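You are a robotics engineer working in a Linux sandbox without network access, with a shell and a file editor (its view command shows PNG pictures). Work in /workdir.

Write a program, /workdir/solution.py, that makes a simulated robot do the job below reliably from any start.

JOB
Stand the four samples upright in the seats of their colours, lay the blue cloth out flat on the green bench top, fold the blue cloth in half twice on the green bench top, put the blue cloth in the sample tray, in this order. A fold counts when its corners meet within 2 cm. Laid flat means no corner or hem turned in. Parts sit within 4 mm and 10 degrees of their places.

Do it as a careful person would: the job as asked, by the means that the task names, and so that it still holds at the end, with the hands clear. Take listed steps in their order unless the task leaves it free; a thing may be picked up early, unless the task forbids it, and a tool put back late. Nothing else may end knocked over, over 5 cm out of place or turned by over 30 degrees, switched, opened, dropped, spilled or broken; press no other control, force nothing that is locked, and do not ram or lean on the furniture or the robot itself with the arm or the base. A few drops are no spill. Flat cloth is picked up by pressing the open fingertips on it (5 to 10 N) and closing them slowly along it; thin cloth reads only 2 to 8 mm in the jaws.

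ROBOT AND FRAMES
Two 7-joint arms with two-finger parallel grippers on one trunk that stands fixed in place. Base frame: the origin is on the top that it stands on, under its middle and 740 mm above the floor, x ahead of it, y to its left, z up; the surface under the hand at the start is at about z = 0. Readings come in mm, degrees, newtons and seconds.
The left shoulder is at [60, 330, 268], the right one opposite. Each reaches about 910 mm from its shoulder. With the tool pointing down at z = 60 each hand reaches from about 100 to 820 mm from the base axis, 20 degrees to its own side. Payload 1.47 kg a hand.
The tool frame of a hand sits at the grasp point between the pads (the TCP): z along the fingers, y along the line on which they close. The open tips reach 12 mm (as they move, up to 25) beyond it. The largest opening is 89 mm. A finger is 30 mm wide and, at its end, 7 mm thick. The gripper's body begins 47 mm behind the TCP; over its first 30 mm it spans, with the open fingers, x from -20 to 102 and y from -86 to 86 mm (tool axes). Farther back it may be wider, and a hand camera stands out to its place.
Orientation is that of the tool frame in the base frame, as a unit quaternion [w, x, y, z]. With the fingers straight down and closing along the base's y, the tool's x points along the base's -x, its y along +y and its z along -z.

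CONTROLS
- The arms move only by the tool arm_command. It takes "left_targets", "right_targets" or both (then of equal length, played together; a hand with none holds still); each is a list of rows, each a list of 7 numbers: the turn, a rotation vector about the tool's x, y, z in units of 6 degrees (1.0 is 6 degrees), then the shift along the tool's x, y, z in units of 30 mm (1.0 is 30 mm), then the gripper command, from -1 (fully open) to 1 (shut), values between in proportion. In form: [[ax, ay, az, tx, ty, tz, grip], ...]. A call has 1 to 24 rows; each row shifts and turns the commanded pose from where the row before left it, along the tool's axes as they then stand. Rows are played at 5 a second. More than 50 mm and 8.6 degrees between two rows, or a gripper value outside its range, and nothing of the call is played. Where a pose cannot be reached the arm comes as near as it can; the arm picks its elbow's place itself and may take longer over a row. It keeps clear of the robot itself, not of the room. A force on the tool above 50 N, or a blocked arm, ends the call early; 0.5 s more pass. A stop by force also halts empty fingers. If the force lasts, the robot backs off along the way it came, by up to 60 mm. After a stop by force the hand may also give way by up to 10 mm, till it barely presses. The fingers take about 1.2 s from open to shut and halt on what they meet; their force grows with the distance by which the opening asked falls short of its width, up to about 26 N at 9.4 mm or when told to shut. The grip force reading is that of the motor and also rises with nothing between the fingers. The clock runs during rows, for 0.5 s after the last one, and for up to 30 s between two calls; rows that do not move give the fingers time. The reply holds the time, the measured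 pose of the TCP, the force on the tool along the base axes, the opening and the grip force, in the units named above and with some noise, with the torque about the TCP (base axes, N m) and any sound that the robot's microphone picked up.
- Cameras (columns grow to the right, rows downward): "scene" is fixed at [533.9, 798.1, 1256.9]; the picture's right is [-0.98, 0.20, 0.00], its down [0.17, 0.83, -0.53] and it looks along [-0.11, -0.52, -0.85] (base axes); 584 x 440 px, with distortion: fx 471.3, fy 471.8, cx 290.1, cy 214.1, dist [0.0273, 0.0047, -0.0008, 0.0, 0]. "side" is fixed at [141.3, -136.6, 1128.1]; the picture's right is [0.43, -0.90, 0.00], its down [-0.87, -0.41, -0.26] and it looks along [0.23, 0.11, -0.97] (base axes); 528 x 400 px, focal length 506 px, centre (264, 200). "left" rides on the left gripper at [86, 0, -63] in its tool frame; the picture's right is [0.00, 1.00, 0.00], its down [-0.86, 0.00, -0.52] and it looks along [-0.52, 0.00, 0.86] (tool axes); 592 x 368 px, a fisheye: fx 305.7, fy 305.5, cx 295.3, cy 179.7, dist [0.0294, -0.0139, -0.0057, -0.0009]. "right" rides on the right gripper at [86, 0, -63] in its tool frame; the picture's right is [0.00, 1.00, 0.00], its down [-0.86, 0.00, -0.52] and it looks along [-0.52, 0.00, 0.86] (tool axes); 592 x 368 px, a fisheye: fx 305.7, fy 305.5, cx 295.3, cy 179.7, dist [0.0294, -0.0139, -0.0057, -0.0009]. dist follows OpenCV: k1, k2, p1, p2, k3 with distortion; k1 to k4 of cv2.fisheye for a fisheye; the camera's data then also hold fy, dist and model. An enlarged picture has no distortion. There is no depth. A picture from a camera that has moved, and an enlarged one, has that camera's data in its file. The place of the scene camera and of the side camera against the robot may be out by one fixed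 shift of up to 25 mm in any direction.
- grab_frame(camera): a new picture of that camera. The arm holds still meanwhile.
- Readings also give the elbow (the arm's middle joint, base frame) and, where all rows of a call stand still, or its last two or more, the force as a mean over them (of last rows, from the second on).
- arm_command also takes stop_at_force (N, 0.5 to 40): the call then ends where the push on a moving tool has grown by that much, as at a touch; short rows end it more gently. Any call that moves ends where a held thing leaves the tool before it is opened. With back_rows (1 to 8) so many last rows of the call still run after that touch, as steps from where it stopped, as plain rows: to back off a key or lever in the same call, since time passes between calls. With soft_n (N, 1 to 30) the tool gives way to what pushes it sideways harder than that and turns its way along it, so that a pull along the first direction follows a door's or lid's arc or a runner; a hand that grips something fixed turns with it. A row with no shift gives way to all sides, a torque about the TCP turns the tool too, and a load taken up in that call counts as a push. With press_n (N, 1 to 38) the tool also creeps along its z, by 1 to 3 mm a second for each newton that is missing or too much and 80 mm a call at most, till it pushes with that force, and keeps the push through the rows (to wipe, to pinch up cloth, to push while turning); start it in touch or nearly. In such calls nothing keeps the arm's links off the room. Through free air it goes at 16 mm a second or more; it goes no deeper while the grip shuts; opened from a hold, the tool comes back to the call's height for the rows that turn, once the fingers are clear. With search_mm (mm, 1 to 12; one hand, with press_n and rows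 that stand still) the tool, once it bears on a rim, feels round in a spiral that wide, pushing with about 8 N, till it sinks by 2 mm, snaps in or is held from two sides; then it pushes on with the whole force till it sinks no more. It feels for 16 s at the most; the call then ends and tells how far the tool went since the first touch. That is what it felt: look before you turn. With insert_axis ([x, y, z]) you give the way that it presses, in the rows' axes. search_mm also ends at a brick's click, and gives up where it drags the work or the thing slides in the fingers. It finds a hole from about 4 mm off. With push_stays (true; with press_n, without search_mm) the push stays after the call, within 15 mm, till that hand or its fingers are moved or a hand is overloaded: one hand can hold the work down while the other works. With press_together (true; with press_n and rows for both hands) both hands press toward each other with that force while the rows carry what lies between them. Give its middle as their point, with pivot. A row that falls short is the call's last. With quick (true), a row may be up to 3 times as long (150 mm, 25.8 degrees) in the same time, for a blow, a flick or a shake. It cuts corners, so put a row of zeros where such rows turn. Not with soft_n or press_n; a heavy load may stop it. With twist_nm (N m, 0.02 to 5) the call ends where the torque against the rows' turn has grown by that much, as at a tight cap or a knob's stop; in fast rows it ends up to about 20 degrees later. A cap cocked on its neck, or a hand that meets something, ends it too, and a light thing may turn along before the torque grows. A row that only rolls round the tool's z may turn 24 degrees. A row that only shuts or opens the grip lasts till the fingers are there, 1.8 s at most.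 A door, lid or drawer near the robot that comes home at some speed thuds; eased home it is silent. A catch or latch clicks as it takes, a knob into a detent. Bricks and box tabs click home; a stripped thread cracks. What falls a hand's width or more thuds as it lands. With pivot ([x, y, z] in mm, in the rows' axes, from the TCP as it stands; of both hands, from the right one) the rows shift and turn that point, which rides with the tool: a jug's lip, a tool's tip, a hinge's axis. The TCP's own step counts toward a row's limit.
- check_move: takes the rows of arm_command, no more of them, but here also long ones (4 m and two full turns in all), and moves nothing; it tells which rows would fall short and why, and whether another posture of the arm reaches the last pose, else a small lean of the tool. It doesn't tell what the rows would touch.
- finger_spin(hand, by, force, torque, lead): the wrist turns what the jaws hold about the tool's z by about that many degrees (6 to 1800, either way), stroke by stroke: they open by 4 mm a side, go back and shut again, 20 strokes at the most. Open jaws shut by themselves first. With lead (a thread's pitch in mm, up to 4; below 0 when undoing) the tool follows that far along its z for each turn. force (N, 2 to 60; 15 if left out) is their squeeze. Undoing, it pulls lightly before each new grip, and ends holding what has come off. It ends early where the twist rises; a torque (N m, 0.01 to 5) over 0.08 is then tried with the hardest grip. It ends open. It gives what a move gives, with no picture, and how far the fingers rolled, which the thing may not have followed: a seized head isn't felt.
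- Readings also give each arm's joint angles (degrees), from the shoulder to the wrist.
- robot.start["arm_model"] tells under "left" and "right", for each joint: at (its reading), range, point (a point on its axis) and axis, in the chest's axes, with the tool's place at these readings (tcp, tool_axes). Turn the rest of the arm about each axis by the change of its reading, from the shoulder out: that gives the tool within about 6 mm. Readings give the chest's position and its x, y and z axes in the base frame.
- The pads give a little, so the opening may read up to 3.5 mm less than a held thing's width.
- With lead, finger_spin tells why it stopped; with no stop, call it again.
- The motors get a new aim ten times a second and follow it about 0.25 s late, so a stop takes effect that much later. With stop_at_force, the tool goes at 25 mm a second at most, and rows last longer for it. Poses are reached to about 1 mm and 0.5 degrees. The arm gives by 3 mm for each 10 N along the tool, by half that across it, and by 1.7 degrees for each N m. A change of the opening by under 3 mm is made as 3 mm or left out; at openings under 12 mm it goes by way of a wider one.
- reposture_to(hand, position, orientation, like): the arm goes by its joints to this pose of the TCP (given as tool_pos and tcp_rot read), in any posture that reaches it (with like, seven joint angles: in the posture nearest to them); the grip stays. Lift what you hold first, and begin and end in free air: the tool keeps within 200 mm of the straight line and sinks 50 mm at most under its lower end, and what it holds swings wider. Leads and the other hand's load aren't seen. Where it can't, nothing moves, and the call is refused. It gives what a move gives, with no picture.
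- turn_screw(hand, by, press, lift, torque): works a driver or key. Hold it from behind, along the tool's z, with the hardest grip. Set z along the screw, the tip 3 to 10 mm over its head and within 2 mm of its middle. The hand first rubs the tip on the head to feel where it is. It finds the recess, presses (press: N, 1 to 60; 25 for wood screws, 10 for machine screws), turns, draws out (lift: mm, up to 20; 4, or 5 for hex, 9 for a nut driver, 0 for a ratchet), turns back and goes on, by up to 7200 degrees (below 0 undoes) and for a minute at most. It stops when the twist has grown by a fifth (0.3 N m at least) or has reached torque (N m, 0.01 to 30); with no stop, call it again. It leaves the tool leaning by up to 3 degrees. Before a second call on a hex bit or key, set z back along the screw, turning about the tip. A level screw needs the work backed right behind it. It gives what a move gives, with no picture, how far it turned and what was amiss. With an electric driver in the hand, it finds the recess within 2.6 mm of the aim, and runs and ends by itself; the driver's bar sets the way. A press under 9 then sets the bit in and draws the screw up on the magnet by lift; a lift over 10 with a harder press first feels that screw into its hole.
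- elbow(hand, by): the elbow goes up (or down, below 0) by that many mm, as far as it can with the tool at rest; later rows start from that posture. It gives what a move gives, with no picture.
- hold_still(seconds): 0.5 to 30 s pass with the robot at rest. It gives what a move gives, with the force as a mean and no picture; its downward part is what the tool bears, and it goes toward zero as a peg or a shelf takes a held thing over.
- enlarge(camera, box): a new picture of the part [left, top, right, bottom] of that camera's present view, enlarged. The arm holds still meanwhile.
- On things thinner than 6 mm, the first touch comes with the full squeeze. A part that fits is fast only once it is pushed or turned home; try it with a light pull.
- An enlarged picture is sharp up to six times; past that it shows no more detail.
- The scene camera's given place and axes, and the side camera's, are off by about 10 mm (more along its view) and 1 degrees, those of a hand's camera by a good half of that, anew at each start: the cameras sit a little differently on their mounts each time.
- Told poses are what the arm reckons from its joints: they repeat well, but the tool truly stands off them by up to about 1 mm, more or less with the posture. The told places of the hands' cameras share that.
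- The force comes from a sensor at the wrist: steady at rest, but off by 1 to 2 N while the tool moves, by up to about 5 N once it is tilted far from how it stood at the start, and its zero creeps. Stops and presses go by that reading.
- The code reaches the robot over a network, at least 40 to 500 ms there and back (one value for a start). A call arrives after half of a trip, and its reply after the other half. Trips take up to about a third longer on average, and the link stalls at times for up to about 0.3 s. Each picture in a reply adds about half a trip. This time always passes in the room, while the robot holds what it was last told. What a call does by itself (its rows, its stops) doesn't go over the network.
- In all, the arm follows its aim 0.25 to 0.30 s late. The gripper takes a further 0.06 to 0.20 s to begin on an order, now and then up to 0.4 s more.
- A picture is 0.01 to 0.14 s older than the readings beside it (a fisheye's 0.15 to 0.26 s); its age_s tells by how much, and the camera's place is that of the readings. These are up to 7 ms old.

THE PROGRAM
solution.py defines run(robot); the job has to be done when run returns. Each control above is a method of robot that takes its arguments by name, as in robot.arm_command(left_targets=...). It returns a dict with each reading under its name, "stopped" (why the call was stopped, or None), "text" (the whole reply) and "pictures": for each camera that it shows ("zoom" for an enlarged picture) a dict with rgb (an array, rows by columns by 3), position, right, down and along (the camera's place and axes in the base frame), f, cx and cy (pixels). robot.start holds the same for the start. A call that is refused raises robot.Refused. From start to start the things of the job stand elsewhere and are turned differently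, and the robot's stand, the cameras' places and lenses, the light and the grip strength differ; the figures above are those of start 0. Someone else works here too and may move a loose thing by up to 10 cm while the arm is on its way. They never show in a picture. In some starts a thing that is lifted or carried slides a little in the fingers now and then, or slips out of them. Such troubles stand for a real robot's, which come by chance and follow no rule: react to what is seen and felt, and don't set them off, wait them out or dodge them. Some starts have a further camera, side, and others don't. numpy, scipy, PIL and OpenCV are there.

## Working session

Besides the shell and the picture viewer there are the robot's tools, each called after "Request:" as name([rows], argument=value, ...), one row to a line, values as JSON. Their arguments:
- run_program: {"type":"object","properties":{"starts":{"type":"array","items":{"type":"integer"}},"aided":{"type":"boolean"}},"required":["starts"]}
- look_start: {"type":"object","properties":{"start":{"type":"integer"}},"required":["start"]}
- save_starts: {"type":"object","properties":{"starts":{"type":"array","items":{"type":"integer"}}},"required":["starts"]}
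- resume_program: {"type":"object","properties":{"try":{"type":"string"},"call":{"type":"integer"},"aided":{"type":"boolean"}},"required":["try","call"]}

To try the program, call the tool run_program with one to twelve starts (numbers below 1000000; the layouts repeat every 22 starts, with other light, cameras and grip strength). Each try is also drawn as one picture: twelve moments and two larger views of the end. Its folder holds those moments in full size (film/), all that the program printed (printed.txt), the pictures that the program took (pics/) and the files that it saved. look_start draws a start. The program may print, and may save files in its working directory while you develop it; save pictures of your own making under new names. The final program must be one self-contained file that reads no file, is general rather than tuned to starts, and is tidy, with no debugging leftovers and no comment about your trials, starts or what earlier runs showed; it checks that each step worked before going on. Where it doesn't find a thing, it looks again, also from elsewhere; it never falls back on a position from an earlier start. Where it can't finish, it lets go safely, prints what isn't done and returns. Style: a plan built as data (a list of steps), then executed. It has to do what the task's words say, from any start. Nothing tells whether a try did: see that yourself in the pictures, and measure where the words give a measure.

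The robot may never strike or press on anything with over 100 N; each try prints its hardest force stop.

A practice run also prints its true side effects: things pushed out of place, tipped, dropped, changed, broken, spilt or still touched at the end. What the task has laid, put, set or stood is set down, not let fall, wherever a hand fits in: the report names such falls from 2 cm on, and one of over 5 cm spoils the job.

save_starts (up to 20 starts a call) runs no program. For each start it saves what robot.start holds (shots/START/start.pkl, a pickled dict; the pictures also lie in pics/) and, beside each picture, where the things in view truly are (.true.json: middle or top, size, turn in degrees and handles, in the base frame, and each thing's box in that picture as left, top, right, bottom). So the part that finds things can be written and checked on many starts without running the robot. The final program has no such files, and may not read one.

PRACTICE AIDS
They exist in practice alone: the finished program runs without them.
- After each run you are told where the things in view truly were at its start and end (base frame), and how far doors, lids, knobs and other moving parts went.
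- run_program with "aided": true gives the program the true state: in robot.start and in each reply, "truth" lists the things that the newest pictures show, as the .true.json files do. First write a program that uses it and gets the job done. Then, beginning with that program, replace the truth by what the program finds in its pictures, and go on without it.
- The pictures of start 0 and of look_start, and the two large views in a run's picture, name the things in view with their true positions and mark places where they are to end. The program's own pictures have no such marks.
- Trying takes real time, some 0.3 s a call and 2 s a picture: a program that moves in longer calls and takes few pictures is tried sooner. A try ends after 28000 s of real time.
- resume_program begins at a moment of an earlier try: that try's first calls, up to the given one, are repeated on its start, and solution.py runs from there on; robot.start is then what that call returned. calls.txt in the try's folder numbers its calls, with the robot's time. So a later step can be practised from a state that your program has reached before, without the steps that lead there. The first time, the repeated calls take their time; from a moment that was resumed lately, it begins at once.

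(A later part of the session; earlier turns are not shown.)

```bash
cd /workdir && cat src/f_cloth.py
```

```text
# ---------------------------------------------------------------- handling the cloth

PARK = {hand: Way(np.array([300, 480 * side, 330]), pointing(180 + 30 * side), WIDE) for hand, side in SIDE.items()}
LANE = 120

# The inner pad stands still at a spot, depth inside the edge, while the outer one closes on it from a width away.
Spot = namedtuple('Spot', 'place inward yaw', defaults=(None,))
Pinch = namedtuple('Pinch', 'depth width lean force least')
TOP_LAYER = Pinch(58, 50, (0, 0), 7, 1.2)
ONE_HEM = Pinch(33, 37, (0, 0), 6, 1.2)
TWO_HEMS = Pinch(48, 56, (3, 6), 8, 2.7)
FOUR_HEMS = Pinch(58, 66, (5, 8), 9, 4.9)

# the way that the edge is carried; the fingers land short of the opposite edge, at a height, open,
# then pin the cloth behind the landing and stroke the edge out
Fold = namedtuple('Fold', 'way pinch short height opening pin stroke size')
FOLDS = {1: Fold((1, 0), ONE_HEM, 26, 32, 24, 28, 64, (LENGTH / 2, BREADTH)),
         2: Fold((0, 1), TWO_HEMS, 44, 35, 40, 15, 70, (LENGTH / 2, BREADTH / 2))}
FOLD_ARC = ((0.1, 0.25), (0.3, 0.7), (0.5, 0.97), (0.62, 0.94), (0.74, 0.84), (0.85, 0.66), (0.94, 0.4), (0.985, 0.18))


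def pad_way(spot, opening, z, lean=0):
    """The hand with its inner pad on a spot and its fingertips at the level z."""
    rotation = leaning(spot.yaw, spot.inward, lean)
    middle = at(spot.place - spot.inward * max(opening, 2) / 2, z)
    return Way(middle - rotation[:, 2] * tip_reach(opening), rotation, opening)


def with_yaws(spots, stops, turn=0):
    """Turns each hand the one of its two ways round that spares the wrists and keeps the cameras apart.

    The hands go on from the spots to the stops, further turned by turn.
    """
    def strain(yaws):
        twists = [np.unwrap([twist(hand, at(spots[hand].place, 0), pointing(yaw)),
                             *(twist(hand, at(stop, 0), pointing(yaw + turn)) for stop in stops[hand])], period=360)
                  for hand, yaw in yaws.items()]
        total = sum(np.abs(some).max() + 5 * max(0, np.abs(some).max() - 160) for some in twists)
        if len(spots) == 2:
            line = spots['left'].place - spots['right'].place
            facing = sum(max(0, SIDE[hand] * toward(yaw) @ unit(line)) for hand, yaw in yaws.items())
            total += 20 * max(0, 150 + 45 * facing + 20 * (facing > 1.2) - norm(line))
        return total

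    choices = product(*([heading(spot.inward) + 90, heading(spot.inward) - 90] for spot in spots.values()))
    yaws = min((dict(zip(spots, choice)) for choice in choices), key=strain)
    return {hand: spot._replace(yaw=yaws[hand]) for hand, spot in spots.items()}


def reach_lack(hand, place):
    """How far a place on the bench lies outside the ring that a hand reaches."""
    radius = norm(place[..., :2] - SHOULDER[hand])
    return np.maximum(0, np.maximum(215 - radius, radius - 700))


def share_out(*spots):
    """Gives two spots to the hands so that both are reached and the arms stay apart."""
    def cost(pair):
        left, right = (np.linspace(SHOULDER[hand], spot.place, 20) for hand, spot in pair.items())
        return 3 * sum(reach_lack(hand, spot.place) for hand, spot in pair.items()) - norm(left[:, None] - right).min()

    return min((dict(zip(HANDS, pair)) for pair in (spots, spots[::-1])), key=cost)


def tip_spot(corner):
    return Spot(corner.place + TOP_LAYER.depth * corner.inward, corner.inward)


def hem_spots(hem):
    along = unit(hem.ends[1] - hem.ends[0])
    spots = []
    for end, cornered, sense in zip(hem.ends, hem.cornered, (1, -1)):
        place = end + sense * along * (16 if cornered else 20)
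        bow = (hem.points[norm(hem.points - place).argmin()] - place) @ across(along) * (not cornered)
        spots.append(Spot(place + (ONE_HEM.depth + bow) * across(along), across(along)))
    return share_out(*spots)


def ordered(quad, way):
    """A quad's corners, anticlockwise, from the edge that lies farthest back along a way."""
    return np.roll(quad, -np.argmin((quad + np.roll(quad, -1, 0)) @ way), 0)


class ClothWork:
    """Spreads the cloth, folds it and carries it."""

    def __init__(self, arms, eye):
        self.arms, self.eye = arms, eye
        self.shape = None
        self.tail = None

    def look(self, level=2):
        """Takes the hands off and looks at the cloth from above."""
        for spot in ([330, -40], [250, -60], [400, 60]):
            self.eye.hover(np.array(spot), 690, pitch=28, other=PARK['right'])
            shape = Shape(self.eye.look(), level)
            if shape.spread:
                middle, radius = cv2.minEnclosingCircle(shape.outline.astype(np.float32))
                self.shape = Shape(self.eye.zoom(at(middle, level), radius + 25), level)
                LOG('look', self.shape.spread, CLOTH())  #dev
                return self.shape
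        raise Failure('the cloth was not found')

    def holding(self, hand):
        return TOP_LAYER.least <= self.arms.opening(hand) < 10

    def approach(self, goals):
        """Brings hands over the cloth, and an idle one out of their way: whether they got there."""
        idle = {hand: PARK[hand] for hand in HANDS if hand not in goals and not self.holding(hand)}
        return self.arms.travel(goals | idle, 95) < 12

    def pinch(self, spots, how):
        """Presses the fingertips on the cloth and closes them: the hands that did not get enough of it."""
        arms = self.arms
        if not self.approach({hand: pad_way(spot, how.width, 70, how.lean[0]) for hand, spot in spots.items()}):
            return list(spots)
        arms.move({hand: [pad_way(spot, how.width, 5, how.lean[0])] for hand, spot in spots.items()})
        arms.move({hand: [Way()] for hand in spots}, rows=3, press_n=how.force)
        ways = {hand: [] for hand in spots}
        for part, hand in product(np.linspace(0, 1, 7)[1:], spots):
            way = pad_way(spots[hand], how.width * (1 - part), 0, np.interp(part ** 2, (0, 1), how.lean))
            ways[hand].append(way._replace(place=at(way.place, arms.place(hand)[2])))
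        arms.move(ways, press_n=how.force)
        arms.move({hand: [Way()] for hand in spots})
        ST(arms, 'pinched', *spots)  #dev
        return [hand for hand in spots if not how.least <= arms.opening(hand) < 10]

    def take(self, spots, how):
        """Pinches the cloth at the spots, more widely where that fails at first; lets go if it still does."""
        missing = spots
        for wider in (0, 6, 12):
            moved = {hand: spot._replace(place=spot.place + wider * spot.inward) for hand, spot in missing.items()}
            missing = {hand: spots[hand] for hand in self.pinch(moved, how._replace(width=how.width + wider))}
            if not missing:
                return True
            self.let_go({hand: spot.inward for hand, spot in (spots if wider == 12 else missing).items()}, how.width)
        return False

    def let_go(self, inwards, width):
        """Opens the fingers on the bench, the inner ones at rest, and lifts the hands."""
        arms = self.arms
        places = {hand: arms.place(hand) - at(inward * width / 2, 0) for hand, inward in inwards.items()}
        arms.move({hand: [Way(place, opening=width)] for hand, place in places.items()}, rows=5)
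        arms.move({hand: [Way(at(place, max(place[2], 100)))] for hand, place in places.items()})

    def stroke(self, spots, length):
        """Pins the cloth at the spots with one finger, and strokes it outward with the other."""
        arms, lean = self.arms, 2.5
        above = {hand: Way(at(spot.place, 70), leaning(spot.yaw, -spot.inward, lean), 0) for hand, spot in spots.items()}
        if not self.approach(above):
            return
        arms.move({hand: [Way(at(spot.place, 34))] for hand, spot in spots.items()})
        arms.move({hand: [Way()] for hand in spots}, rows=3, press_n=4)
        arms.move({hand: [Way(arms.place(hand) + at(-spot.inward * gap / 2, tip_reach(gap) - tip_reach(0)
                                                    + gap / 2 * np.radians(lean)), opening=gap)
                          for gap in np.linspace(0, length, 9)[1:]] for hand, spot in spots.items()}, press_n=4)
        arms.move({hand: [Way(at(arms.place(hand), 100))] for hand in spots})

    def follow(self, ways, step):
        """Plays ways with the cloth in hand, to their end even if it slips out: whether it stayed."""
        for slips in range(3):
            if not self.arms.move(ways, step):
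                return not slips and all(map(self.holding, ways))
            ways = self.arms.ahead
        return False

    def drag(self, spot):
        """Hangs the cloth from one spot and draws it out along the bench."""
        start, end = np.array([165, 60]), np.array([525, -275])
        turn = wrap(heading(start - end) - heading(spot.inward), 180)
        spot = with_yaws({'right': spot}, {'right': [start, end]}, turn)['right']
        if self.take({'right': spot}, TOP_LAYER):
            path = [at(spot.place, 150), at((spot.place + start) / 2 + [40, 0], 380), at(start, 510),
                    *(at(start + part * (end - start), z) for part, z in ((0.15, 430), (0.85, 60), (1, 30)))]
            self.follow({'right': [Way(p, pointing(spot.yaw + turn * min(k / 2, 1))) for k, p in enumerate(path)]}, 40)
            ST(self.arms, 'dragged', 'right')  #dev
            self.let_go({'right': turned(spot.inward, turn)}, TOP_LAYER.width)
            self.tail = unit(start - end)

    def stretch(self, middle):
        """Draws the hands apart until the cloth between them is taut: their distance then."""
        arms = self.arms
        arms.move({hand: [Way(middle + [0, SIDE[hand] * 230, 0])] for hand in HANDS}, step=5, stop_at_force=3)
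        ST(arms, 'stretched', *HANDS)  #dev
        return norm(arms.place('left') - arms.place('right')) - 6

    def lay(self, spots, how):
        """Hangs the cloth from two spots, stretched unless they lie on one hem, and lays it along the lane."""
        arms, slack = self.arms, how is TOP_LAYER
        line = spots['left'].place - spots['right'].place
        turn, lane = wrap(90 - heading(line)), {'left': LANE, 'right': LANE - norm(line)}
        tail = np.array([np.sign(turned(self.shape.body.mean(0) - spots['left'].place, turn)[0]), 0])
        spots = with_yaws(spots, {hand: [(x, lane[hand]) for x in (370, 190, 370, 560)] for hand in HANDS}, turn)
        if not self.take(spots, how):
            return
        middle, span = (spots['left'].place + spots['right'].place) / 2, norm(line)
        goal = np.array([370, LANE - max(span, 380 * slack) / 2])
        self.follow({hand: [Way(at(middle + part * (goal - middle) + SIDE[hand] * turned(line, part * turn) / 2, z),
                                pointing(spots[hand].yaw + part * turn))
                            for part, z in ((0, 90), (0.25, 220), (0.5, 320), (0.75, 390), (1, 410))]
                     for hand in HANDS}, 40)
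        if slack and all(map(self.holding, HANDS)):
            span = self.stretch(at(goal, 410))
        lane['right'] = LANE - span
        near = 60 + np.sqrt(max(0, 215 ** 2 - (lane['right'] - SHOULDER['right'][1]) ** 2))
        first, last = (max(near, 140), 540 - 30 * slack) if tail[0] < 0 else (580, max(near, 205 + 50 * slack))
        path = [(first + part * (last - first), z) for part, z in ((0, 410), (0.14, 365), (0.87, 60), (1, 30))]
        self.follow({hand: [Way(np.array([x, lane[hand], z])) for x, z in path] for hand in HANDS}, 33)
        ST(arms, 'laid', *HANDS)  #dev
        self.let_go({hand: turned(spot.inward, turn) for hand, spot in spots.items()}, how.width + 4)
        self.tail = tail

    def heap_spot(self):
        """A spot well inside the heap that is easy to reach."""
        shape = self.shape
        depth = shape.sample(depth_inside(shape.mask, shape.grid.step), shape.body)
        awkward = reach_lack('right', shape.body) + np.maximum(0, 150 - norm(shape.body))
        place = shape.body[np.argmax(np.minimum(depth, 35) + 0.3 * shape.body[:, 0] - 2 * awkward)]
        inward = across(unit(place - SHOULDER['right']))
        return Spot(place + TOP_LAYER.width / 2 * inward, inward)

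    def open_further(self, stuck):
        """One move that opens the cloth: by a hem if one shows, else by two far tips, else by one."""
        shape, tail = self.shape, self.tail
        if tail is None or not shape.corners:
            return self.drag(self.heap_spot())

        def merit(hem):
            whole = all(hem.cornered) and min(abs(hem.length - np.array([BREADTH, LENGTH]))) < 20
            return whole * 200 + min(hem.length, 309 - whole * (hem.length - 309)) + sum(hem.ends) @ tail / 20

        hems = [hem for hem in shape.hems() if 228 < hem.length < LENGTH + 20]
        tip = max(shape.corners, key=lambda corner: corner.place @ tail - 0.3 * corner.far_angle)
        others = [corner for corner in shape.corners if norm(tip_spot(corner).place - tip_spot(tip).place) > 200]
        if hems and not stuck:
            hem = max(hems, key=merit)
            LOG('HEM', hem.length, hem.cornered, near_truth(hem.ends[0]), near_truth(hem.ends[1]))  #dev
            self.lay(hem_spots(hem), ONE_HEM)
        elif others and not stuck:
            other = max(others, key=lambda corner: min(norm(corner.place - tip.place), 400) - corner.far_angle)
            LOG('ENDS', norm(other.place - tip.place), near_truth(tip.place), near_truth(other.place))  #dev
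            self.lay(share_out(tip_spot(tip), tip_spot(other)), TOP_LAYER)
        else:
            LOG('DRAG', near_truth(tip.place))  #dev
            self.drag(tip_spot(tip))

    def smooth_corner(self, quad, index):
        inward = unit(unit(quad[index - 1] - quad[index]) + unit(quad[index - 3] - quad[index]))
        hand = 'left' if quad[index][1] > quad[:, 1].mean() else 'right'
        self.stroke(with_yaws({hand: Spot(quad[index] + 62 * inward, inward)}, {hand: []}), 78)

    def spread(self):
        """Works on the cloth until it lies flat along the lane, with all its corners out."""
        best, idle, strokes = 0, 0, 0
        for _ in range(MOVES):
            shape = self.look()
            if shape.spread > 0.9:
                quad = ordered(shape.quad(), (1, 0))
                lack = shape.shortfall(quad)
                bow = shape.shortfall(np.linspace(quad, np.roll(quad, -1, 0), 12)[1:-1].reshape(-1, 2)).max()
                LOG('quad', sides(quad), lack, bow, [near_truth(q) for q in quad], heading(quad[1] - quad[0]))  #dev
                square = max(abs(sides(quad) - [BREADTH, LENGTH] * 2)) < 14 and bow < 12
                if square and abs(heading(quad[0] - quad[1]) - 90) < 15:
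                    if max(lack) < 8:
                        return
                    if max(lack) < 35 and strokes < 2:
                        strokes += 1
                        for index in np.flatnonzero(lack >= 8):
                            self.smooth_corner(quad, index)
                        continue
            best, idle = (shape.spread, 0) if shape.spread > min(best + 0.03, 0.85) or idle == 2 else (best, idle + 1)
            strokes = 0
            self.open_further(stuck=idle == 2)
        raise Failure('the cloth does not lie flat')

    def fold(self, number):
        """Carries one edge over on to the opposite one: whether the cloth then has the right size."""
        fold, arms = FOLDS[number], self.arms
        first, second, *opposite = ordered(self.shape.quad(), fold.way)
        along, far_along = unit(second - first), unit(opposite[0] - opposite[1])
        half = norm(second - first) / 2 - 15
        spots = share_out(*(Spot((first + second) / 2 + side * half * along + fold.pinch.depth * across(along),
                                 across(along)) for side in (-1, 1)))
        ends = {hand: np.mean(opposite, 0) - fold.short * across(far_along)
                + np.sign((spot.place - (first + second) / 2) @ along) * half * far_along for hand, spot in spots.items()}
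        spots = with_yaws(spots, {hand: [end] for hand, end in ends.items()})
        if not self.take(spots, fold.pinch):
            return False
        radius = np.mean([norm(ends[hand] - spot.place) for hand, spot in spots.items()]) / 2
        path = [*((part, 26 + rise * radius) for part, rise in FOLD_ARC), (1, fold.height)]
        held = self.follow({hand: [Way(at(spot.place + part * (ends[hand] - spot.place), z), pointing(spot.yaw))
                                   for part, z in path] for hand, spot in spots.items()}, 20)
        ST(arms, 'folded', *HANDS)  #dev
        inward = -across(far_along)
        self.let_go({hand: inward for hand in HANDS}, fold.opening)
        if held:
            self.stroke({hand: Spot(ends[hand] + fold.pin * inward, inward, spots[hand].yaw) for hand in HANDS}, fold.stroke)
        shape = self.look()
        quad = ordered(shape.quad(), (0, 1))
        LOG('FOLD', number, sides(quad), shape.shortfall(quad), GAPS(number))  #dev
        return held and max(abs(sides(quad) - fold.size * 2)) < 14

    def carry(self, tray):
        """Hangs the folded cloth from its four corners and lays it on the tray's floor."""
        arms = self.arms
        first, corner, *_ = ordered(self.shape.quad(), (-1, 0))
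        along = unit(corner - first)
        spot = Spot(corner - 25 * along + FOUR_HEMS.depth * across(along), across(along))
        middle = self.shape.quad().mean(0)

        def placing(yaw):
            turn = yaw + 90 - heading(spot.inward)
            return tray.origin + turned(spot.place - middle, turn), toward(yaw + 90), turn

        def awkward(yaw):
            end, back, _ = placing(yaw)
            return reach_lack('left', end) + reach_lack('left', end + 150 * back) / 2 + 10 * (yaw != tray.yaw)

        end, back, turn = placing(min((tray.yaw, tray.yaw + 180), key=awkward))
        swing = heading(end - SHOULDER['left']) - heading(spot.place - SHOULDER['left'])
        turn = swing + wrap(turn - swing)
        spot = with_yaws({'left': spot}, {'left': [end, end + 150 * back]}, turn)['left']
        if not self.take({'left': spot}, FOUR_HEMS):
            return False
        self.follow({'left': [Way(at(spot.place + 52 * spot.inward, 130), pointing(spot.yaw)),
                              Way(at(spot.place + 138 * spot.inward, 240)), Way(at(spot.place + 138 * spot.inward, 290))]}, 20)
        ST(arms, 'hangs', 'left')  #dev
        self.follow({'left': arms.arc('left', Way(at(end + 160 * back, 290), pointing(spot.yaw + turn)), 290)}, 25)
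        held = self.follow({'left': [Way(at(end + run * back, FLOOR + z))
                                     for run, z in ((160, 225), (138, 172), (43, 86), (0, 34))]}, 15)
        ST(arms, 'in tray', 'left')  #dev
        self.let_go({'left': back}, FOUR_HEMS.width - 2)
        return held
```

```bash
cd /workdir && cat src/hook.py build.sh dev/c2.py dev/cl.sh dev/cv.py; ls dev
```

```text
import pickle, time, traceback, os
_T0 = time.time(); _S = {'n': 0, 'truth': {}, 'pic': 0}
def _f(x):
    if isinstance(x, np.ndarray): return '[' + ','.join(_f(v) for v in x) + ']'
    if isinstance(x, (float, np.floating)): return ('%.2f' if abs(x) < 2 else '%.1f' if abs(x) < 100 else '%.0f') % x
    if isinstance(x, dict): return '{' + ' '.join('%s:%s' % (k, _f(v)) for k, v in x.items()) + '}'
    if isinstance(x, (list, tuple)): return '(' + ','.join(_f(v) for v in x) + ')'
    return str(x)
def LOG(*a):
    open('log.txt', 'a').write('#%d ' % _S['n'] + ' '.join(_f(x) for x in a) + '\n')
def TRUE(name='blue cloth'):
    return _S['truth'].get(name)
def CLOTH():
    c = TRUE()
    return c and (np.array(c['own_corners']).astype(int).tolist(), c['lies_open'], c['top_z'])
def ST(arms, tag, *hands):
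    r = arms.readings
    LOG(tag, 't%.0f' % r['t'], *[(arms.place(h).round().astype(int), np.round(r[h + '_wrist_force']).astype(int), r[h + '_opening']) for h in hands])
def CHECK(arms, paths, options):
    r = arms.readings
    if r['stopped'] and 'stop_at_force' not in options: LOG('  STOPPED', r['stopped'])
    elif not r['stopped'] and 'short' in r['text']: LOG('  TEXT', r['text'][:260].replace(chr(10),' '))
    elif not r['stopped'] and 'press_n' not in options and not any(arms.ahead.values()):
        for h, p in paths.items():
            e = norm(arms.place(h) - p[-1, :3])
            if e > 8: LOG('  short', round(e), h, p[-1, :4], np.round(r[h + '_joint angles']).astype(int))
class _Proxy:
    def __init__(s, robot):
        s._r = robot; s.start = robot.start; s.Refused = robot.Refused; s._take(robot.start)
    def _take(s, r):
        for t in r.get('truth') or []:
            if 'centre' in t: _S['truth'][t['name']] = t
    def __getattr__(s, name):
        def f(**k):
            r = getattr(s._r, name)(**k); _S['n'] += 1; s._take(r)
            if name in ('grab_frame', 'enlarge'):
                pic = r['pictures'].get('zoom') or r['pictures'][k['camera']]
                pickle.dump({'pic': pic, 'truth': dict(_S['truth']), 'state': {a: b for a, b in r.items() if a != 'pictures'}}, open('p%03d.pkl' % _S['n'], 'wb'))
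                cv2.imwrite('p%03d.jpg' % _S['n'], pic['rgb'][:, :, ::-1], [1, 93])
            return r
        return f
_run = globals().get('trial') or run
def run(robot):
    try: _run(_Proxy(robot))
    except Exception: LOG('CRASH', traceback.format_exc()[-900:])
    LOG('END real %.0f' % (time.time() - _T0))
def near_truth(p):
    if not TRUE(): return ''
    C=np.array(TRUE()['own_corners'])[:,:2]; d=norm(C-p); return '%d@%d'%(d.argmin(),d.min())
def GAPS(n):
    if not TRUE(): return ''
    C=np.array(TRUE()['own_corners'])
    if n==2: return np.array([norm(C[i]-C[j]) for i,j in combinations(range(4),2)]).round().astype(int)
    return min(([C[a]-C[b],C[c]-C[d]] for a,b,c,d in((0,1,3,2),(0,3,1,2))),key=lambda g:norm(g).sum())
# sh build.sh [trial.py]  -> development solution.py ; sh build.sh final -> tidy solution.py
cd /workdir
if [ "$1" = final ]; then cat src/[a-g]_*.py | grep -v '#dev$' > solution.py
else cat src/[a-g]_*.py $1 src/hook.py > solution.py; fi
python -c "compile(open('solution.py').read(),'s','exec')"

MOVES=9
def trial(robot):
    arms = Arms(robot); eye = Eye(arms); work = SampleWork(arms, eye); cw=ClothWork(arms,eye)
    arms.move({'left': [Way(at(arms.place('left'), 380))], 'right': [PARK['right']]})
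    work.survey()
    cw.spread(); LOG('FLAT')
    if cw.fold(1): cw.fold(2)
for r in "$@"; do echo "== $r"; grep -vE '^#[0-9]+ (outline|ends|sample|survey|grip|hover|seat|gripped|lowered|  off) ' $r/log.txt | sed -E 's/\(\(\(.*\)\),/(/; s/; the commanded pose.*//; s/stopped in //' | cut -c1-${W:-200}; done
"""montage of the cloth looks of runs: python dev/cv.py cols width rundir..."""
import os,sys,glob,pickle,re,numpy as np,cv2
sys.path.insert(0,'/workdir/dev'); from mont import mont
G={}; exec(''.join(open(f).read() for f in sorted(glob.glob('/workdir/src/[a-e]_*.py'))),G)
def mount_of(run):
    for l in open(run+'/log.txt'):
        m=re.search(r'survey \d+ \[([^\]]*)\]',l)
        if m: return np.array(eval(m.group(1)))
    return np.zeros(6)
def looks(run):
    mt=mount_of(run)
    for l in open(run+'/log.txt'):
        m=re.match(r'#(\d+) look',l)
        if m:
            d=pickle.load(open('%s/p%03d.pkl'%(run,int(m.group(1))),'rb')); yield int(m.group(1)),G['View'](d['pic'],mt),d
def draw(v,d,B=(120,660,-350,190),res=1.6,marks=True):
    X,Y=np.meshgrid(np.arange(B[1],B[0],-res),np.arange(B[3],B[2],-res),indexing='ij')
    uv=v.pixels(np.stack([X,Y,X*0+2],-1)).astype(np.float32)
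    o=np.clip(cv2.remap(v.rgb,uv[...,0],uv[...,1],cv2.INTER_LINEAR)[:,:,::-1]*1.5,0,255).astype(np.uint8).copy()
    px=lambda p:(int((B[3]-p[1])/res),int((B[1]-p[0])/res))
    for k,p in enumerate(d['truth'].get('blue cloth',{}).get('own_corners',[])): cv2.circle(o,px(p),4,(0,0,255),-1); cv2.putText(o,str(k),px((p[0]+5,p[1]-5)),0,0.6,(0,255,255),1)
    if marks:
        S=G['Shape'](v)
        for h in S.hems():
            if h.length>150:
                cv2.line(o,px(h.ends[0]),px(h.ends[1]),(0,255,0) if all(h.cornered) else (0,160,255),2); cv2.putText(o,'%d'%h.length,px(h.points.mean(0)),0,0.55,(0,0,0),2)
    return o
if __name__=='__main__':
    cols=int(sys.argv[1]); ims=[]; lab=[]
    for run in sys.argv[3:]:
        L=list(looks(run))[int(os.environ.get('SKIP',1)):]
        for n,v,d in L: ims.append(draw(v,d)); lab.append('%s #%d'%(run.split('start')[1],n))
        while len(sys.argv)>4 and len(ims)%cols: ims.append(ims[0]*0); lab.append('')
    mont(ims,'/workdir/v/m.png',cols,int(sys.argv[2]),lab)
c1.py
c2.py
cl.sh
cv.py
e1.py
e10.py
e11.py
e12.py
e13.py
e14.py
e15.py
e16.py
e17.py
e18.py
e19.py
e2.py
e20.py
e21.py
e22.py
e23.py
e3.py
e4.py
e5.py
e6.py
e7.py
e8.py
e9.py
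fake.py
fv.sh
geo.py
kin.py
lg.sh
lib0.py
lib1.py
mont.py
ortho.py
r1.py
r2.py
sum.sh
t1.py
t2.py
t3.py
t4.py
t5.py
t6.py
t7.py
tip.py
```

```bash
cd /workdir && cat src/c_tray.py src/d_samples.py
```

```text
# ---------------------------------------------------------------- the tray and its samples

def lathe(*profile):
    """A round body from (height, radius) pairs, as a list of level outlines."""
    return [at(radius * toward(np.arange(0, 360, 10)), z) for z, radius in profile]


def block(half, rounding, *heights):
    round_ = toward(np.arange(5, 360, 10))
    return [at(np.sign(round_) * (half - rounding) + rounding * round_, z) for z in heights]


FLOOR, RIM = 4, 27
TRAY_OUTLINE = np.array([[-116, -196], [116, -196], [116, 136], [-116, 136]])

# colour; sample and seat as outlines; the seat's place in the tray's frame;
# the width and the fingertips' height at the grip; the turn after which the sample looks the same
Sample = namedtuple('Sample', 'name colour body seat_colour seat place width grip_height period')
SAMPLES = [
    Sample('end cap', 'black', lathe((4, 13), (6.5, 13), (12, 10), (22.5, 7.8), (27.5, 4.2)),
           'black', lathe((4, 3.25), (15, 3.25)), (87, -160), 17, 15, 0),
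    Sample('runner', 'red', lathe((4, 9.5), (7, 9.5), (10, 8.25), (24, 8.25), (29, 12.75), (34.5, 12.75)),
           'red', lathe((4, 4.75), (25, 4.75)), (-29, -160), 25, 24, 0),
    Sample('ferrule', 'brass', lathe((9, 5.5), (15, 7), (27, 6.75), (39, 5.5), (47, 4.7)),
           'brass', lathe((4, 12), (18, 12)), (29, -160), 14, 24, 0),
    Sample('handle', 'green',
           block(13.25, 8, 4) + block(13.5, 8, 18, 34) + block(12.75, 8, 48) + lathe((48, 10), (54.5, 10)),
           'deep green', block(18, 0.5, 4, 17), (-87, -160), 27, 30, 90),
]


class Tray(namedtuple('Tray', 'origin yaw')):
    """The tray's frame: its origin is the middle of the floor, the seats lie along -y."""

    def to_base(self, points):
        return self.origin + turned(points, self.yaw)

    def to_tray(self, points):
        return turned(np.asarray(points)[..., :2] - self.origin, -self.yaw)

    def rim(self, margin=0):
        return at(self.to_base(np.array([[-1, -1], [1, -1], [1, 1], [-1, 1]]) * [116 + margin, 136 + margin]), RIM)


def colours(view):
    """How much each pixel is of each sample's colour, and of none, taking the tray as white."""
    rgb = cv2.GaussianBlur(view.rgb.astype(np.float32), (0, 0), 0.8)
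    light = rgb.min(-1)
    rgb = rgb / np.median(rgb[light >= np.percentile(light, 85)], 0) + 0.03
    r, g, b = np.moveaxis(rgb, -1, 0)
    warm, yellow = (r - g) / (r + g), (g - b) / (g + b)
    share = {'red': ramp(warm, 0.1, 0.3) * (1 - ramp(yellow, 0.15, 0.25)),
             'brass': ramp(yellow, 0.07, 0.23) * ramp(warm, -0.04, 0.02),
             'green': ramp(-warm, 0.03, 0.15), 'deep green': ramp(-warm, 0.12, 0.3)}
    share['black'] = (1 - ramp(rgb.max(-1), 0.22, 0.5)) * (1 - np.max(list(share.values()), 0))
    share['any'] = np.max(list(share.values()), 0)
    share['dark'] = 1 - rgb.min(-1)
    return share


def mid_height(body):
    return (body[0][0, 2] + body[-1][0, 2]) / 2


def match_outline(view, inside, outside, bodies, guess, yaw, reach, blur, screen=None):
    """Where, within reach, the bodies' outline best parts much of one image from little of another."""
    level, step = mid_height(bodies[0]), blur / 3
    solids = [hull(view.cast(np.vstack(pair) @ spin(yaw * UP).T + at(guess, 0), level))
              for body in bodies for pair in zip(body, body[1:])]
    half = np.abs(np.vstack(solids) - guess).max() + 3 * blur
    stencil = Grid(guess, half, step)
    depth = depth_inside(stencil.fill(*solids), step)
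    band = depth * np.exp(-(depth / blur) ** 2 / 2)
    if screen is not None:
        band *= 1 - 0.99 * stencil.fill(view.cast(screen, level))
    grid = Grid(guess, half + reach, step)
    inner, outer = (correlate(view.plan(grid, level, image), side / side.sum())
                    for image, side in ((inside, np.maximum(band, 0)), (outside, np.minimum(band, 0))))
    return grid.peak(np.where(norm(grid.points() - guess) <= reach, inner - outer, -1))


def locate(view, share, colour, bodies, guess, yaw, reach, screen=None):
    """The place of upright bodies of a colour, perhaps partly behind a screen, and their match, up to 1."""
    own = share[colour] + share['black'] * (colour == 'green')
    place, score = match_outline(view, own, share['any'], bodies, guess, yaw, reach, 3, screen)
    if norm(place - guess) > 8:
        place, score = match_outline(view, own, share['any'], bodies, place, yaw, 12, 3, screen)
    for reach in (4, 2):
        place, _ = match_outline(view, share['dark'], share['dark'], bodies, place, yaw, reach, 1, screen)
    return place, score


def tray_outline(view):
    """The middle and the heading (up to half a turn) of the best white rectangle, and its contrast."""
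    grid = Grid([250, 500], 520, 5)
    rgb = view.plan(grid, 15).astype(np.float32)
    light = rgb.min(-1)
    bench = np.median(light[rgb[..., 1] > 1.15 * rgb[..., ::2].max(-1)])
    light = ramp(light, 1.1 * bench, 1.6 * bench)
    stencil, best = Grid([0, 0], 230, 5), (None, 0, -np.inf)
    for yaw in range(0, 180, 3):
        depth = depth_inside(stencil.fill(turned(TRAY_OUTLINE - TRAY_OUTLINE.mean(0), yaw)), 5)
        inner, outer = (depth > 0) & (depth < 30), (depth < 0) & (depth > -20)
        match = correlate(light, inner / inner.sum() - outer / outer.sum())
        match[(np.abs(grid.points() - [250, 500]) > 330).any(-1)] = -np.inf
        middle, contrast = grid.peak(np.maximum(match, -1))
        if contrast > best[2]:
            best = middle, yaw, contrast
    return best


def adjust(sightings, mount, tray, places):
    """Fits the camera's mount, the tray's pose and the samples' places to the sightings.

    A sighting is a picture, a sample's name or a seat's place in the tray, its height and the ray to it.
    """
    def unpack(x):
        return x[:6], Tray(x[6:8], x[8]), dict(zip(places, x[9:].reshape(-1, 2)))

    def errors(x):
        mount_, tray_, places_ = unpack(x)
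        out = [mount_ / [0.7, 0.7, 0.7, 5, 5, 8], (x - start)[6:] / 100]
        for picture, key, level, ray in sightings:
            view = View(picture, mount_)
            place = places_[key] if key in places_ else tray_.to_base(key)
            out.append((view.cast(view.eye + view.axes @ ray, level) - place) / (norm(ray) / 700))
        return np.concatenate(out)

    start = np.r_[mount, tray.origin, tray.yaw, np.ravel(list(places.values()))]
    return unpack(least_squares(errors, start, loss='cauchy', f_scale=2).x)


def clearance(obstacles, place, rotation, opening):
    """The least distance from the points to the fingers and the gripper's body."""
    points = (obstacles - place) @ rotation
    points[:, 1] = abs(points[:, 1])
    tip, half = tip_reach(opening), opening / 2
    boxes = [((-15, half, -47), (15, half + thick, tip - back)) for back, thick in ((0, 7), (6, 13), (18, 22))]
    boxes.append(((-20, 0, -130), (102, 86, -47)))
    return min(norm(np.maximum(0, np.maximum(low - points, points - high))).min() for low, high in boxes)


def grip_pose(sample, place, yaw, pitch):
    """The TCP's pose that has the sample's axis between the pads, with the tips at the grip's height."""
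    rotation = pointing(yaw, pitch)
    return at(place, sample.grip_height + 12) - rotation[:, 2] * (tip_reach(sample.width) - 12), rotation


class Eye:
    """The left hand's camera."""

    def __init__(self, arms):
        self.arms = arms
        self.mount = np.zeros(6)
        self.lens = None

    def hover(self, spot, height, turn=0, pitch=20, nearest=300, other=None):
        """Brings the camera over a spot, or as near to it as is easy for the arm, and the other hand to its goal."""
        offset = spot - SHOULDER['left']
        spot = SHOULDER['left'] + unit(offset) * max(norm(offset), nearest)
        rotation = pointing(heading(offset) + 180 + turn, pitch)
        goals = {'left': Way(at(spot, height) - rotation @ CAMERA, rotation, WIDE)}
        self.arms.travel(goals | ({'right': other} if other else {}), 200, within=15)

    def look(self):
        self.lens = self.arms.picture('left')
        return View(self.lens, self.mount)

    def zoom(self, point, radius):
        """An enlarged view of what lies within the radius of a point."""
        rotation = self.arms.rotation('left')
        right, down, along = (rotation @ spin([0, -31.1, 0]) @ spin(90 * UP)).T
        now = dict(self.lens, position=self.arms.place('left') + rotation @ CAMERA, right=right, down=down, along=along)
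        rim = View(now, self.mount).pixels(point + at(radius * toward(np.arange(0, 360, 30)), 0))
        size = np.array(self.lens['rgb'].shape[1::-1])
        half = min(np.ptp(rim, axis=0).max(), size[1]) / 2
        middle = np.clip((rim.min(0) + rim.max(0)) / 2, half, size - half)
        return View(self.arms.picture('left', [int(v) for v in (*(middle - half), *(middle + half))]), self.mount)


class SampleWork:
    """Finds the tray and its samples, and stands each sample in its seat."""

    def __init__(self, arms, eye):
        self.arms, self.eye = arms, eye
        self.tray = None
        self.places = {}
        self.yaws = {}
        self.seated = set()

    def landmark(self, sample):
        """The colour and the bodies that are to be seen at a sample's seat."""
        if sample.name in self.seated:
            return sample.colour, [sample.body, sample.seat]
        return sample.seat_colour, [sample.seat]

    def locate_seat(self, view, share, sample, reach):
        screen = self.tray.rim(2) if reach < 20 else None
        return locate(view, share, *self.landmark(sample), self.tray.to_base(sample.place), self.tray.yaw, reach, screen)

    def locate_loose(self, view, share, sample, reach):
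        return locate(view, share, sample.colour, [sample.body], self.places[sample.name], self.yaws[sample.name], reach)

    def find_tray(self):
        """Looks for the tray from high up, and tells its ends apart by the seats."""
        for bearing, radius in ((45, 390), (75, 360), (15, 390), (45, 520)):
            self.eye.hover(SHOULDER['left'] + radius * toward(bearing), 690 if radius < 400 else 600, pitch=18)
            middle, yaw, contrast = tray_outline(self.eye.look())
            LOG('outline', middle, yaw, contrast)  #dev
            if contrast < 0.25:
                continue
            self.eye.hover(middle, 540)
            view = self.eye.zoom(at(middle, 15), 230)
            share = colours(view)
            trays = [Tray(middle - turned(TRAY_OUTLINE.mean(0), a), a) for a in (yaw, yaw + 180)]
            scores = [np.mean([locate(view, share, *self.landmark(s), tray.to_base(s.place), tray.yaw, 40)[1]
                               for s in SAMPLES]) for tray in trays]
            LOG('ends', scores)  #dev
            if max(scores) > 0.4:
                self.tray = trays[np.argmax(scores)]
                return view
        raise Failure('the sample tray was not found')

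    def survey(self):
        """Measures the tray and the loose samples from three sides, and the camera's mount with them."""
        pictures = [self.find_tray().picture]
        middle = self.tray.to_base([0, -80])
        for turn in (-85, 85):
            self.eye.hover(middle, 340, turn, nearest=220)
            pictures.append(self.eye.zoom(at(middle, 15), 165).picture)
        shares = [colours(View(picture)) for picture in pictures]
        loose = [s for s in SAMPLES if s.name not in self.seated]
        self.yaws = {s.name: self.tray.yaw for s in loose}
        self.places = {}
        for sample in loose:
            place, score = locate(View(pictures[0], self.eye.mount), shares[0], sample.colour, [sample.body],
                                  self.tray.to_base([0, -30]), self.tray.yaw, 210)
            LOG('sample', sample.name, place, score)  #dev
            if score > 0.5:
                self.places[sample.name] = place
        for reach in (40, 6):
            sightings = []
            for picture, share in zip(pictures, shares):
                sightings += self.sight(View(picture, self.eye.mount), share, reach)
            self.eye.mount, self.tray, self.places = adjust(sightings, self.eye.mount, self.tray, self.places)
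            for sample in loose:
                if sample.period and sample.name in self.places:
                    self.yaws[sample.name] = self.find_yaw(sample, pictures, shares)
        LOG('survey', len(sightings), self.eye.mount, self.tray, self.places, self.yaws)  #dev

    def sight(self, view, share, reach):
        """The lines of sight to the seats and to the loose samples that a view shows."""
        found = [(s.place, self.landmark(s)[1][0], *self.locate_seat(view, share, s, reach)) for s in SAMPLES]
        found += [(s.name, s.body, *self.locate_loose(view, share, s, reach)) for s in SAMPLES if s.name in self.places]
        return [(view.picture, key, mid_height(body), (at(place, mid_height(body)) - view.eye) @ view.axes)
                for key, body, place, score in found if score > 0.5]

    def find_yaw(self, sample, pictures, shares):
        yaws = self.tray.yaw + np.arange(0, sample.period, 10)
        fits = [sum(match_outline(View(picture, self.eye.mount), share['green'], share['green'], [sample.body],
                                  self.places[sample.name], yaw, 4, 1.2)[1]
                    for picture, share in zip(pictures, shares)) for yaw in yaws]
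        return heading(fits @ toward(yaws * 360 / sample.period)) * sample.period / 360

    def obstacles(self, held):
        """Points on everything near the tray that the hand has to keep clear of."""
        rim = self.tray.rim(-1)
        points = [*np.linspace(rim, np.roll(rim, 1, 0), 50)]
        points += [ring + at(SHOULDER['left'], 0) for ring in lathe(*((z, 70) for z in range(20, 260, 30)))]
        for sample in SAMPLES:
            if sample is not held:
                seat = self.tray.to_base(sample.place)
                for body, place in ((sample.seat, seat), (sample.body, self.places.get(sample.name, seat))):
                    points += [ring @ spin(self.tray.yaw * UP).T + at(place, 0) for ring in body]
        return np.vstack(points)

    def choose_grip(self, sample):
        """The yaw against the sample and the pitch that leave most room, both for taking and for seating it."""
        obstacles = self.obstacles(sample)
        ends = ((self.places[sample.name], self.yaws[sample.name], sample.width + 24),
                (self.tray.to_base(sample.place), self.tray.yaw, sample.width + 8))

        def cost(grip):
            total = abs(grip[1]) / 2
            for place, yaw, opening in ends:
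                pose = grip_pose(sample, place, yaw + grip[0], grip[1])
                cramped = max(0, 205 - norm(wrist('left', *pose)))
                turn = abs(twist('left', *pose))
                tight = max(0, 7 - clearance(obstacles, *pose, opening))
                total += 3 * cramped + tight ** 2 + turn / 30 + max(0, turn - 130)
            return total

        best = min(product(range(0, 360, sample.period or 10), range(0, -31, -5)), key=cost)
        LOG('grip', sample.name, best, cost(best))  #dev
        return best

    def see_seat(self, sample):
        """Looks at a seat from where the hand is: how far it is from its known place, or None."""
        known = self.tray.to_base(sample.place)
        view = self.eye.zoom(at(known, 15), 55)
        seen, score = self.locate_seat(view, colours(view), sample, 12)
        LOG('seat', sample.name, (seen - known) @ self.arms.rotation('left')[:2, :2], score)  #dev
        return seen - known if score > 0.4 and norm(seen - known) < 9 else None

    def shift_tray(self, by):
        self.tray = Tray(self.tray.origin + by, self.tray.yaw)
        self.places = {name: place + by for name, place in self.places.items()}

    def holds(self, sample):
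        return abs(self.arms.opening('left') - sample.width) < 4

    def take(self, sample, yaw, pitch):
        """Grips a standing sample and lifts it: how far along the pads it sits from their middle, or None."""
        arms, known = self.arms, self.places[sample.name]
        place, rotation = grip_pose(sample, known, yaw, pitch)
        arms.travel({'left': Way(place + 70 * UP, rotation, sample.width + 24)}, 130)
        view = self.eye.zoom(at(known, mid_height(sample.body)), 55)
        seen, score = self.locate_loose(view, colours(view), sample, 12)
        LOG('hover', sample.name, (seen - known) @ rotation[:2, :2], score)  #dev
        if score < 0.5 or norm(seen - known) > 9:
            return None
        goal = Way(place + at(seen - known, 0), rotation)
        blocked = arms.go('left', Way(goal.place + 45 * UP, rotation)) or arms.go('left', goal, stop_at_force=6)
        if not blocked and arms.settle({'left': goal}, 0.7) < 3:
            offset = (goal.place - arms.place('left'))[:2] @ toward(yaw)
            arms.go('left', Way(opening=sample.width + 4), Way(opening=0), rows=4)
            ST(arms, 'gripped', 'left')  #dev
            if self.holds(sample):
                arms.shift('left', 65 * UP, step=20)
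                return offset if self.holds(sample) else None
            arms.go('left', Way(opening=sample.width + 24), rows=4)
        arms.shift('left', 70 * UP)
        return None

    def insert(self, sample, yaw, pitch, offset):
        """Lowers the held sample into its seat, feeling for the way in if it meets the seat's top."""
        arms = self.arms
        place, rotation = grip_pose(sample, self.tray.to_base(sample.place) - offset * toward(yaw), yaw, pitch)
        arms.travel({'left': Way(place + 75 * UP, rotation)}, 0)
        moved = self.see_seat(sample)
        if moved is None:
            return False
        self.shift_tray(moved)
        place += at(moved, 0)
        over = Way(place + (sample.seat[-1][0, 2] - FLOOR + 6) * UP, rotation)
        arms.go('left', over, Way(), step=20)
        arms.settle({'left': over}, 0.5)
        if not self.holds(sample):
            return False
        arms.go('left', Way(place - UP, rotation), step=3, stop_at_force=4)
        ST(arms, 'lowered', 'left'); LOG('   off', arms.place('left') - place)  #dev
        if arms.place('left')[2] > place[2] + 4:
            arms.go('left', Way(), rows=4, press_n=8, search_mm=4, insert_axis=(rotation.T @ -UP).tolist())
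            ST(arms, 'SEARCHED', 'left'); LOG('   off', arms.place('left') - place, arms.readings['stopped'])  #dev
        return arms.place('left')[2] <= place[2] + 4

    def release(self, sample):
        self.arms.go('left', Way(opening=self.arms.opening('left') + 8), Way(), rows=3)
        self.arms.shift('left', 70 * UP, step=20)

    def stand(self, sample):
        for attempt in range(4):
            if attempt or self.tray is None:
                self.survey()
            if sample.name not in self.places:
                LOG('LOST', TRUE({'end cap': 'black end cap', 'runner': 'red runner', 'ferrule': 'brass ferrule', 'handle': 'green handle'}[sample.name]))  #dev
                raise Failure(f'the {sample.name} was not found')
            turn, pitch = self.choose_grip(sample)
            offset = self.take(sample, self.yaws[sample.name] + turn, pitch)
            if offset is not None and self.insert(sample, self.tray.yaw + turn, pitch, offset):
                self.release(sample)
                self.seated.add(sample.name)
                del self.places[sample.name]
                self.see_seat(sample)
                return
            ST(self.arms, 'FAILED', 'left')  #dev
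            if self.holds(sample):
                raise Failure('held')
            self.arms.shift('left', 60 * UP, opening=WIDE)
        raise Failure(f'the {sample.name} is not in its seat')
```

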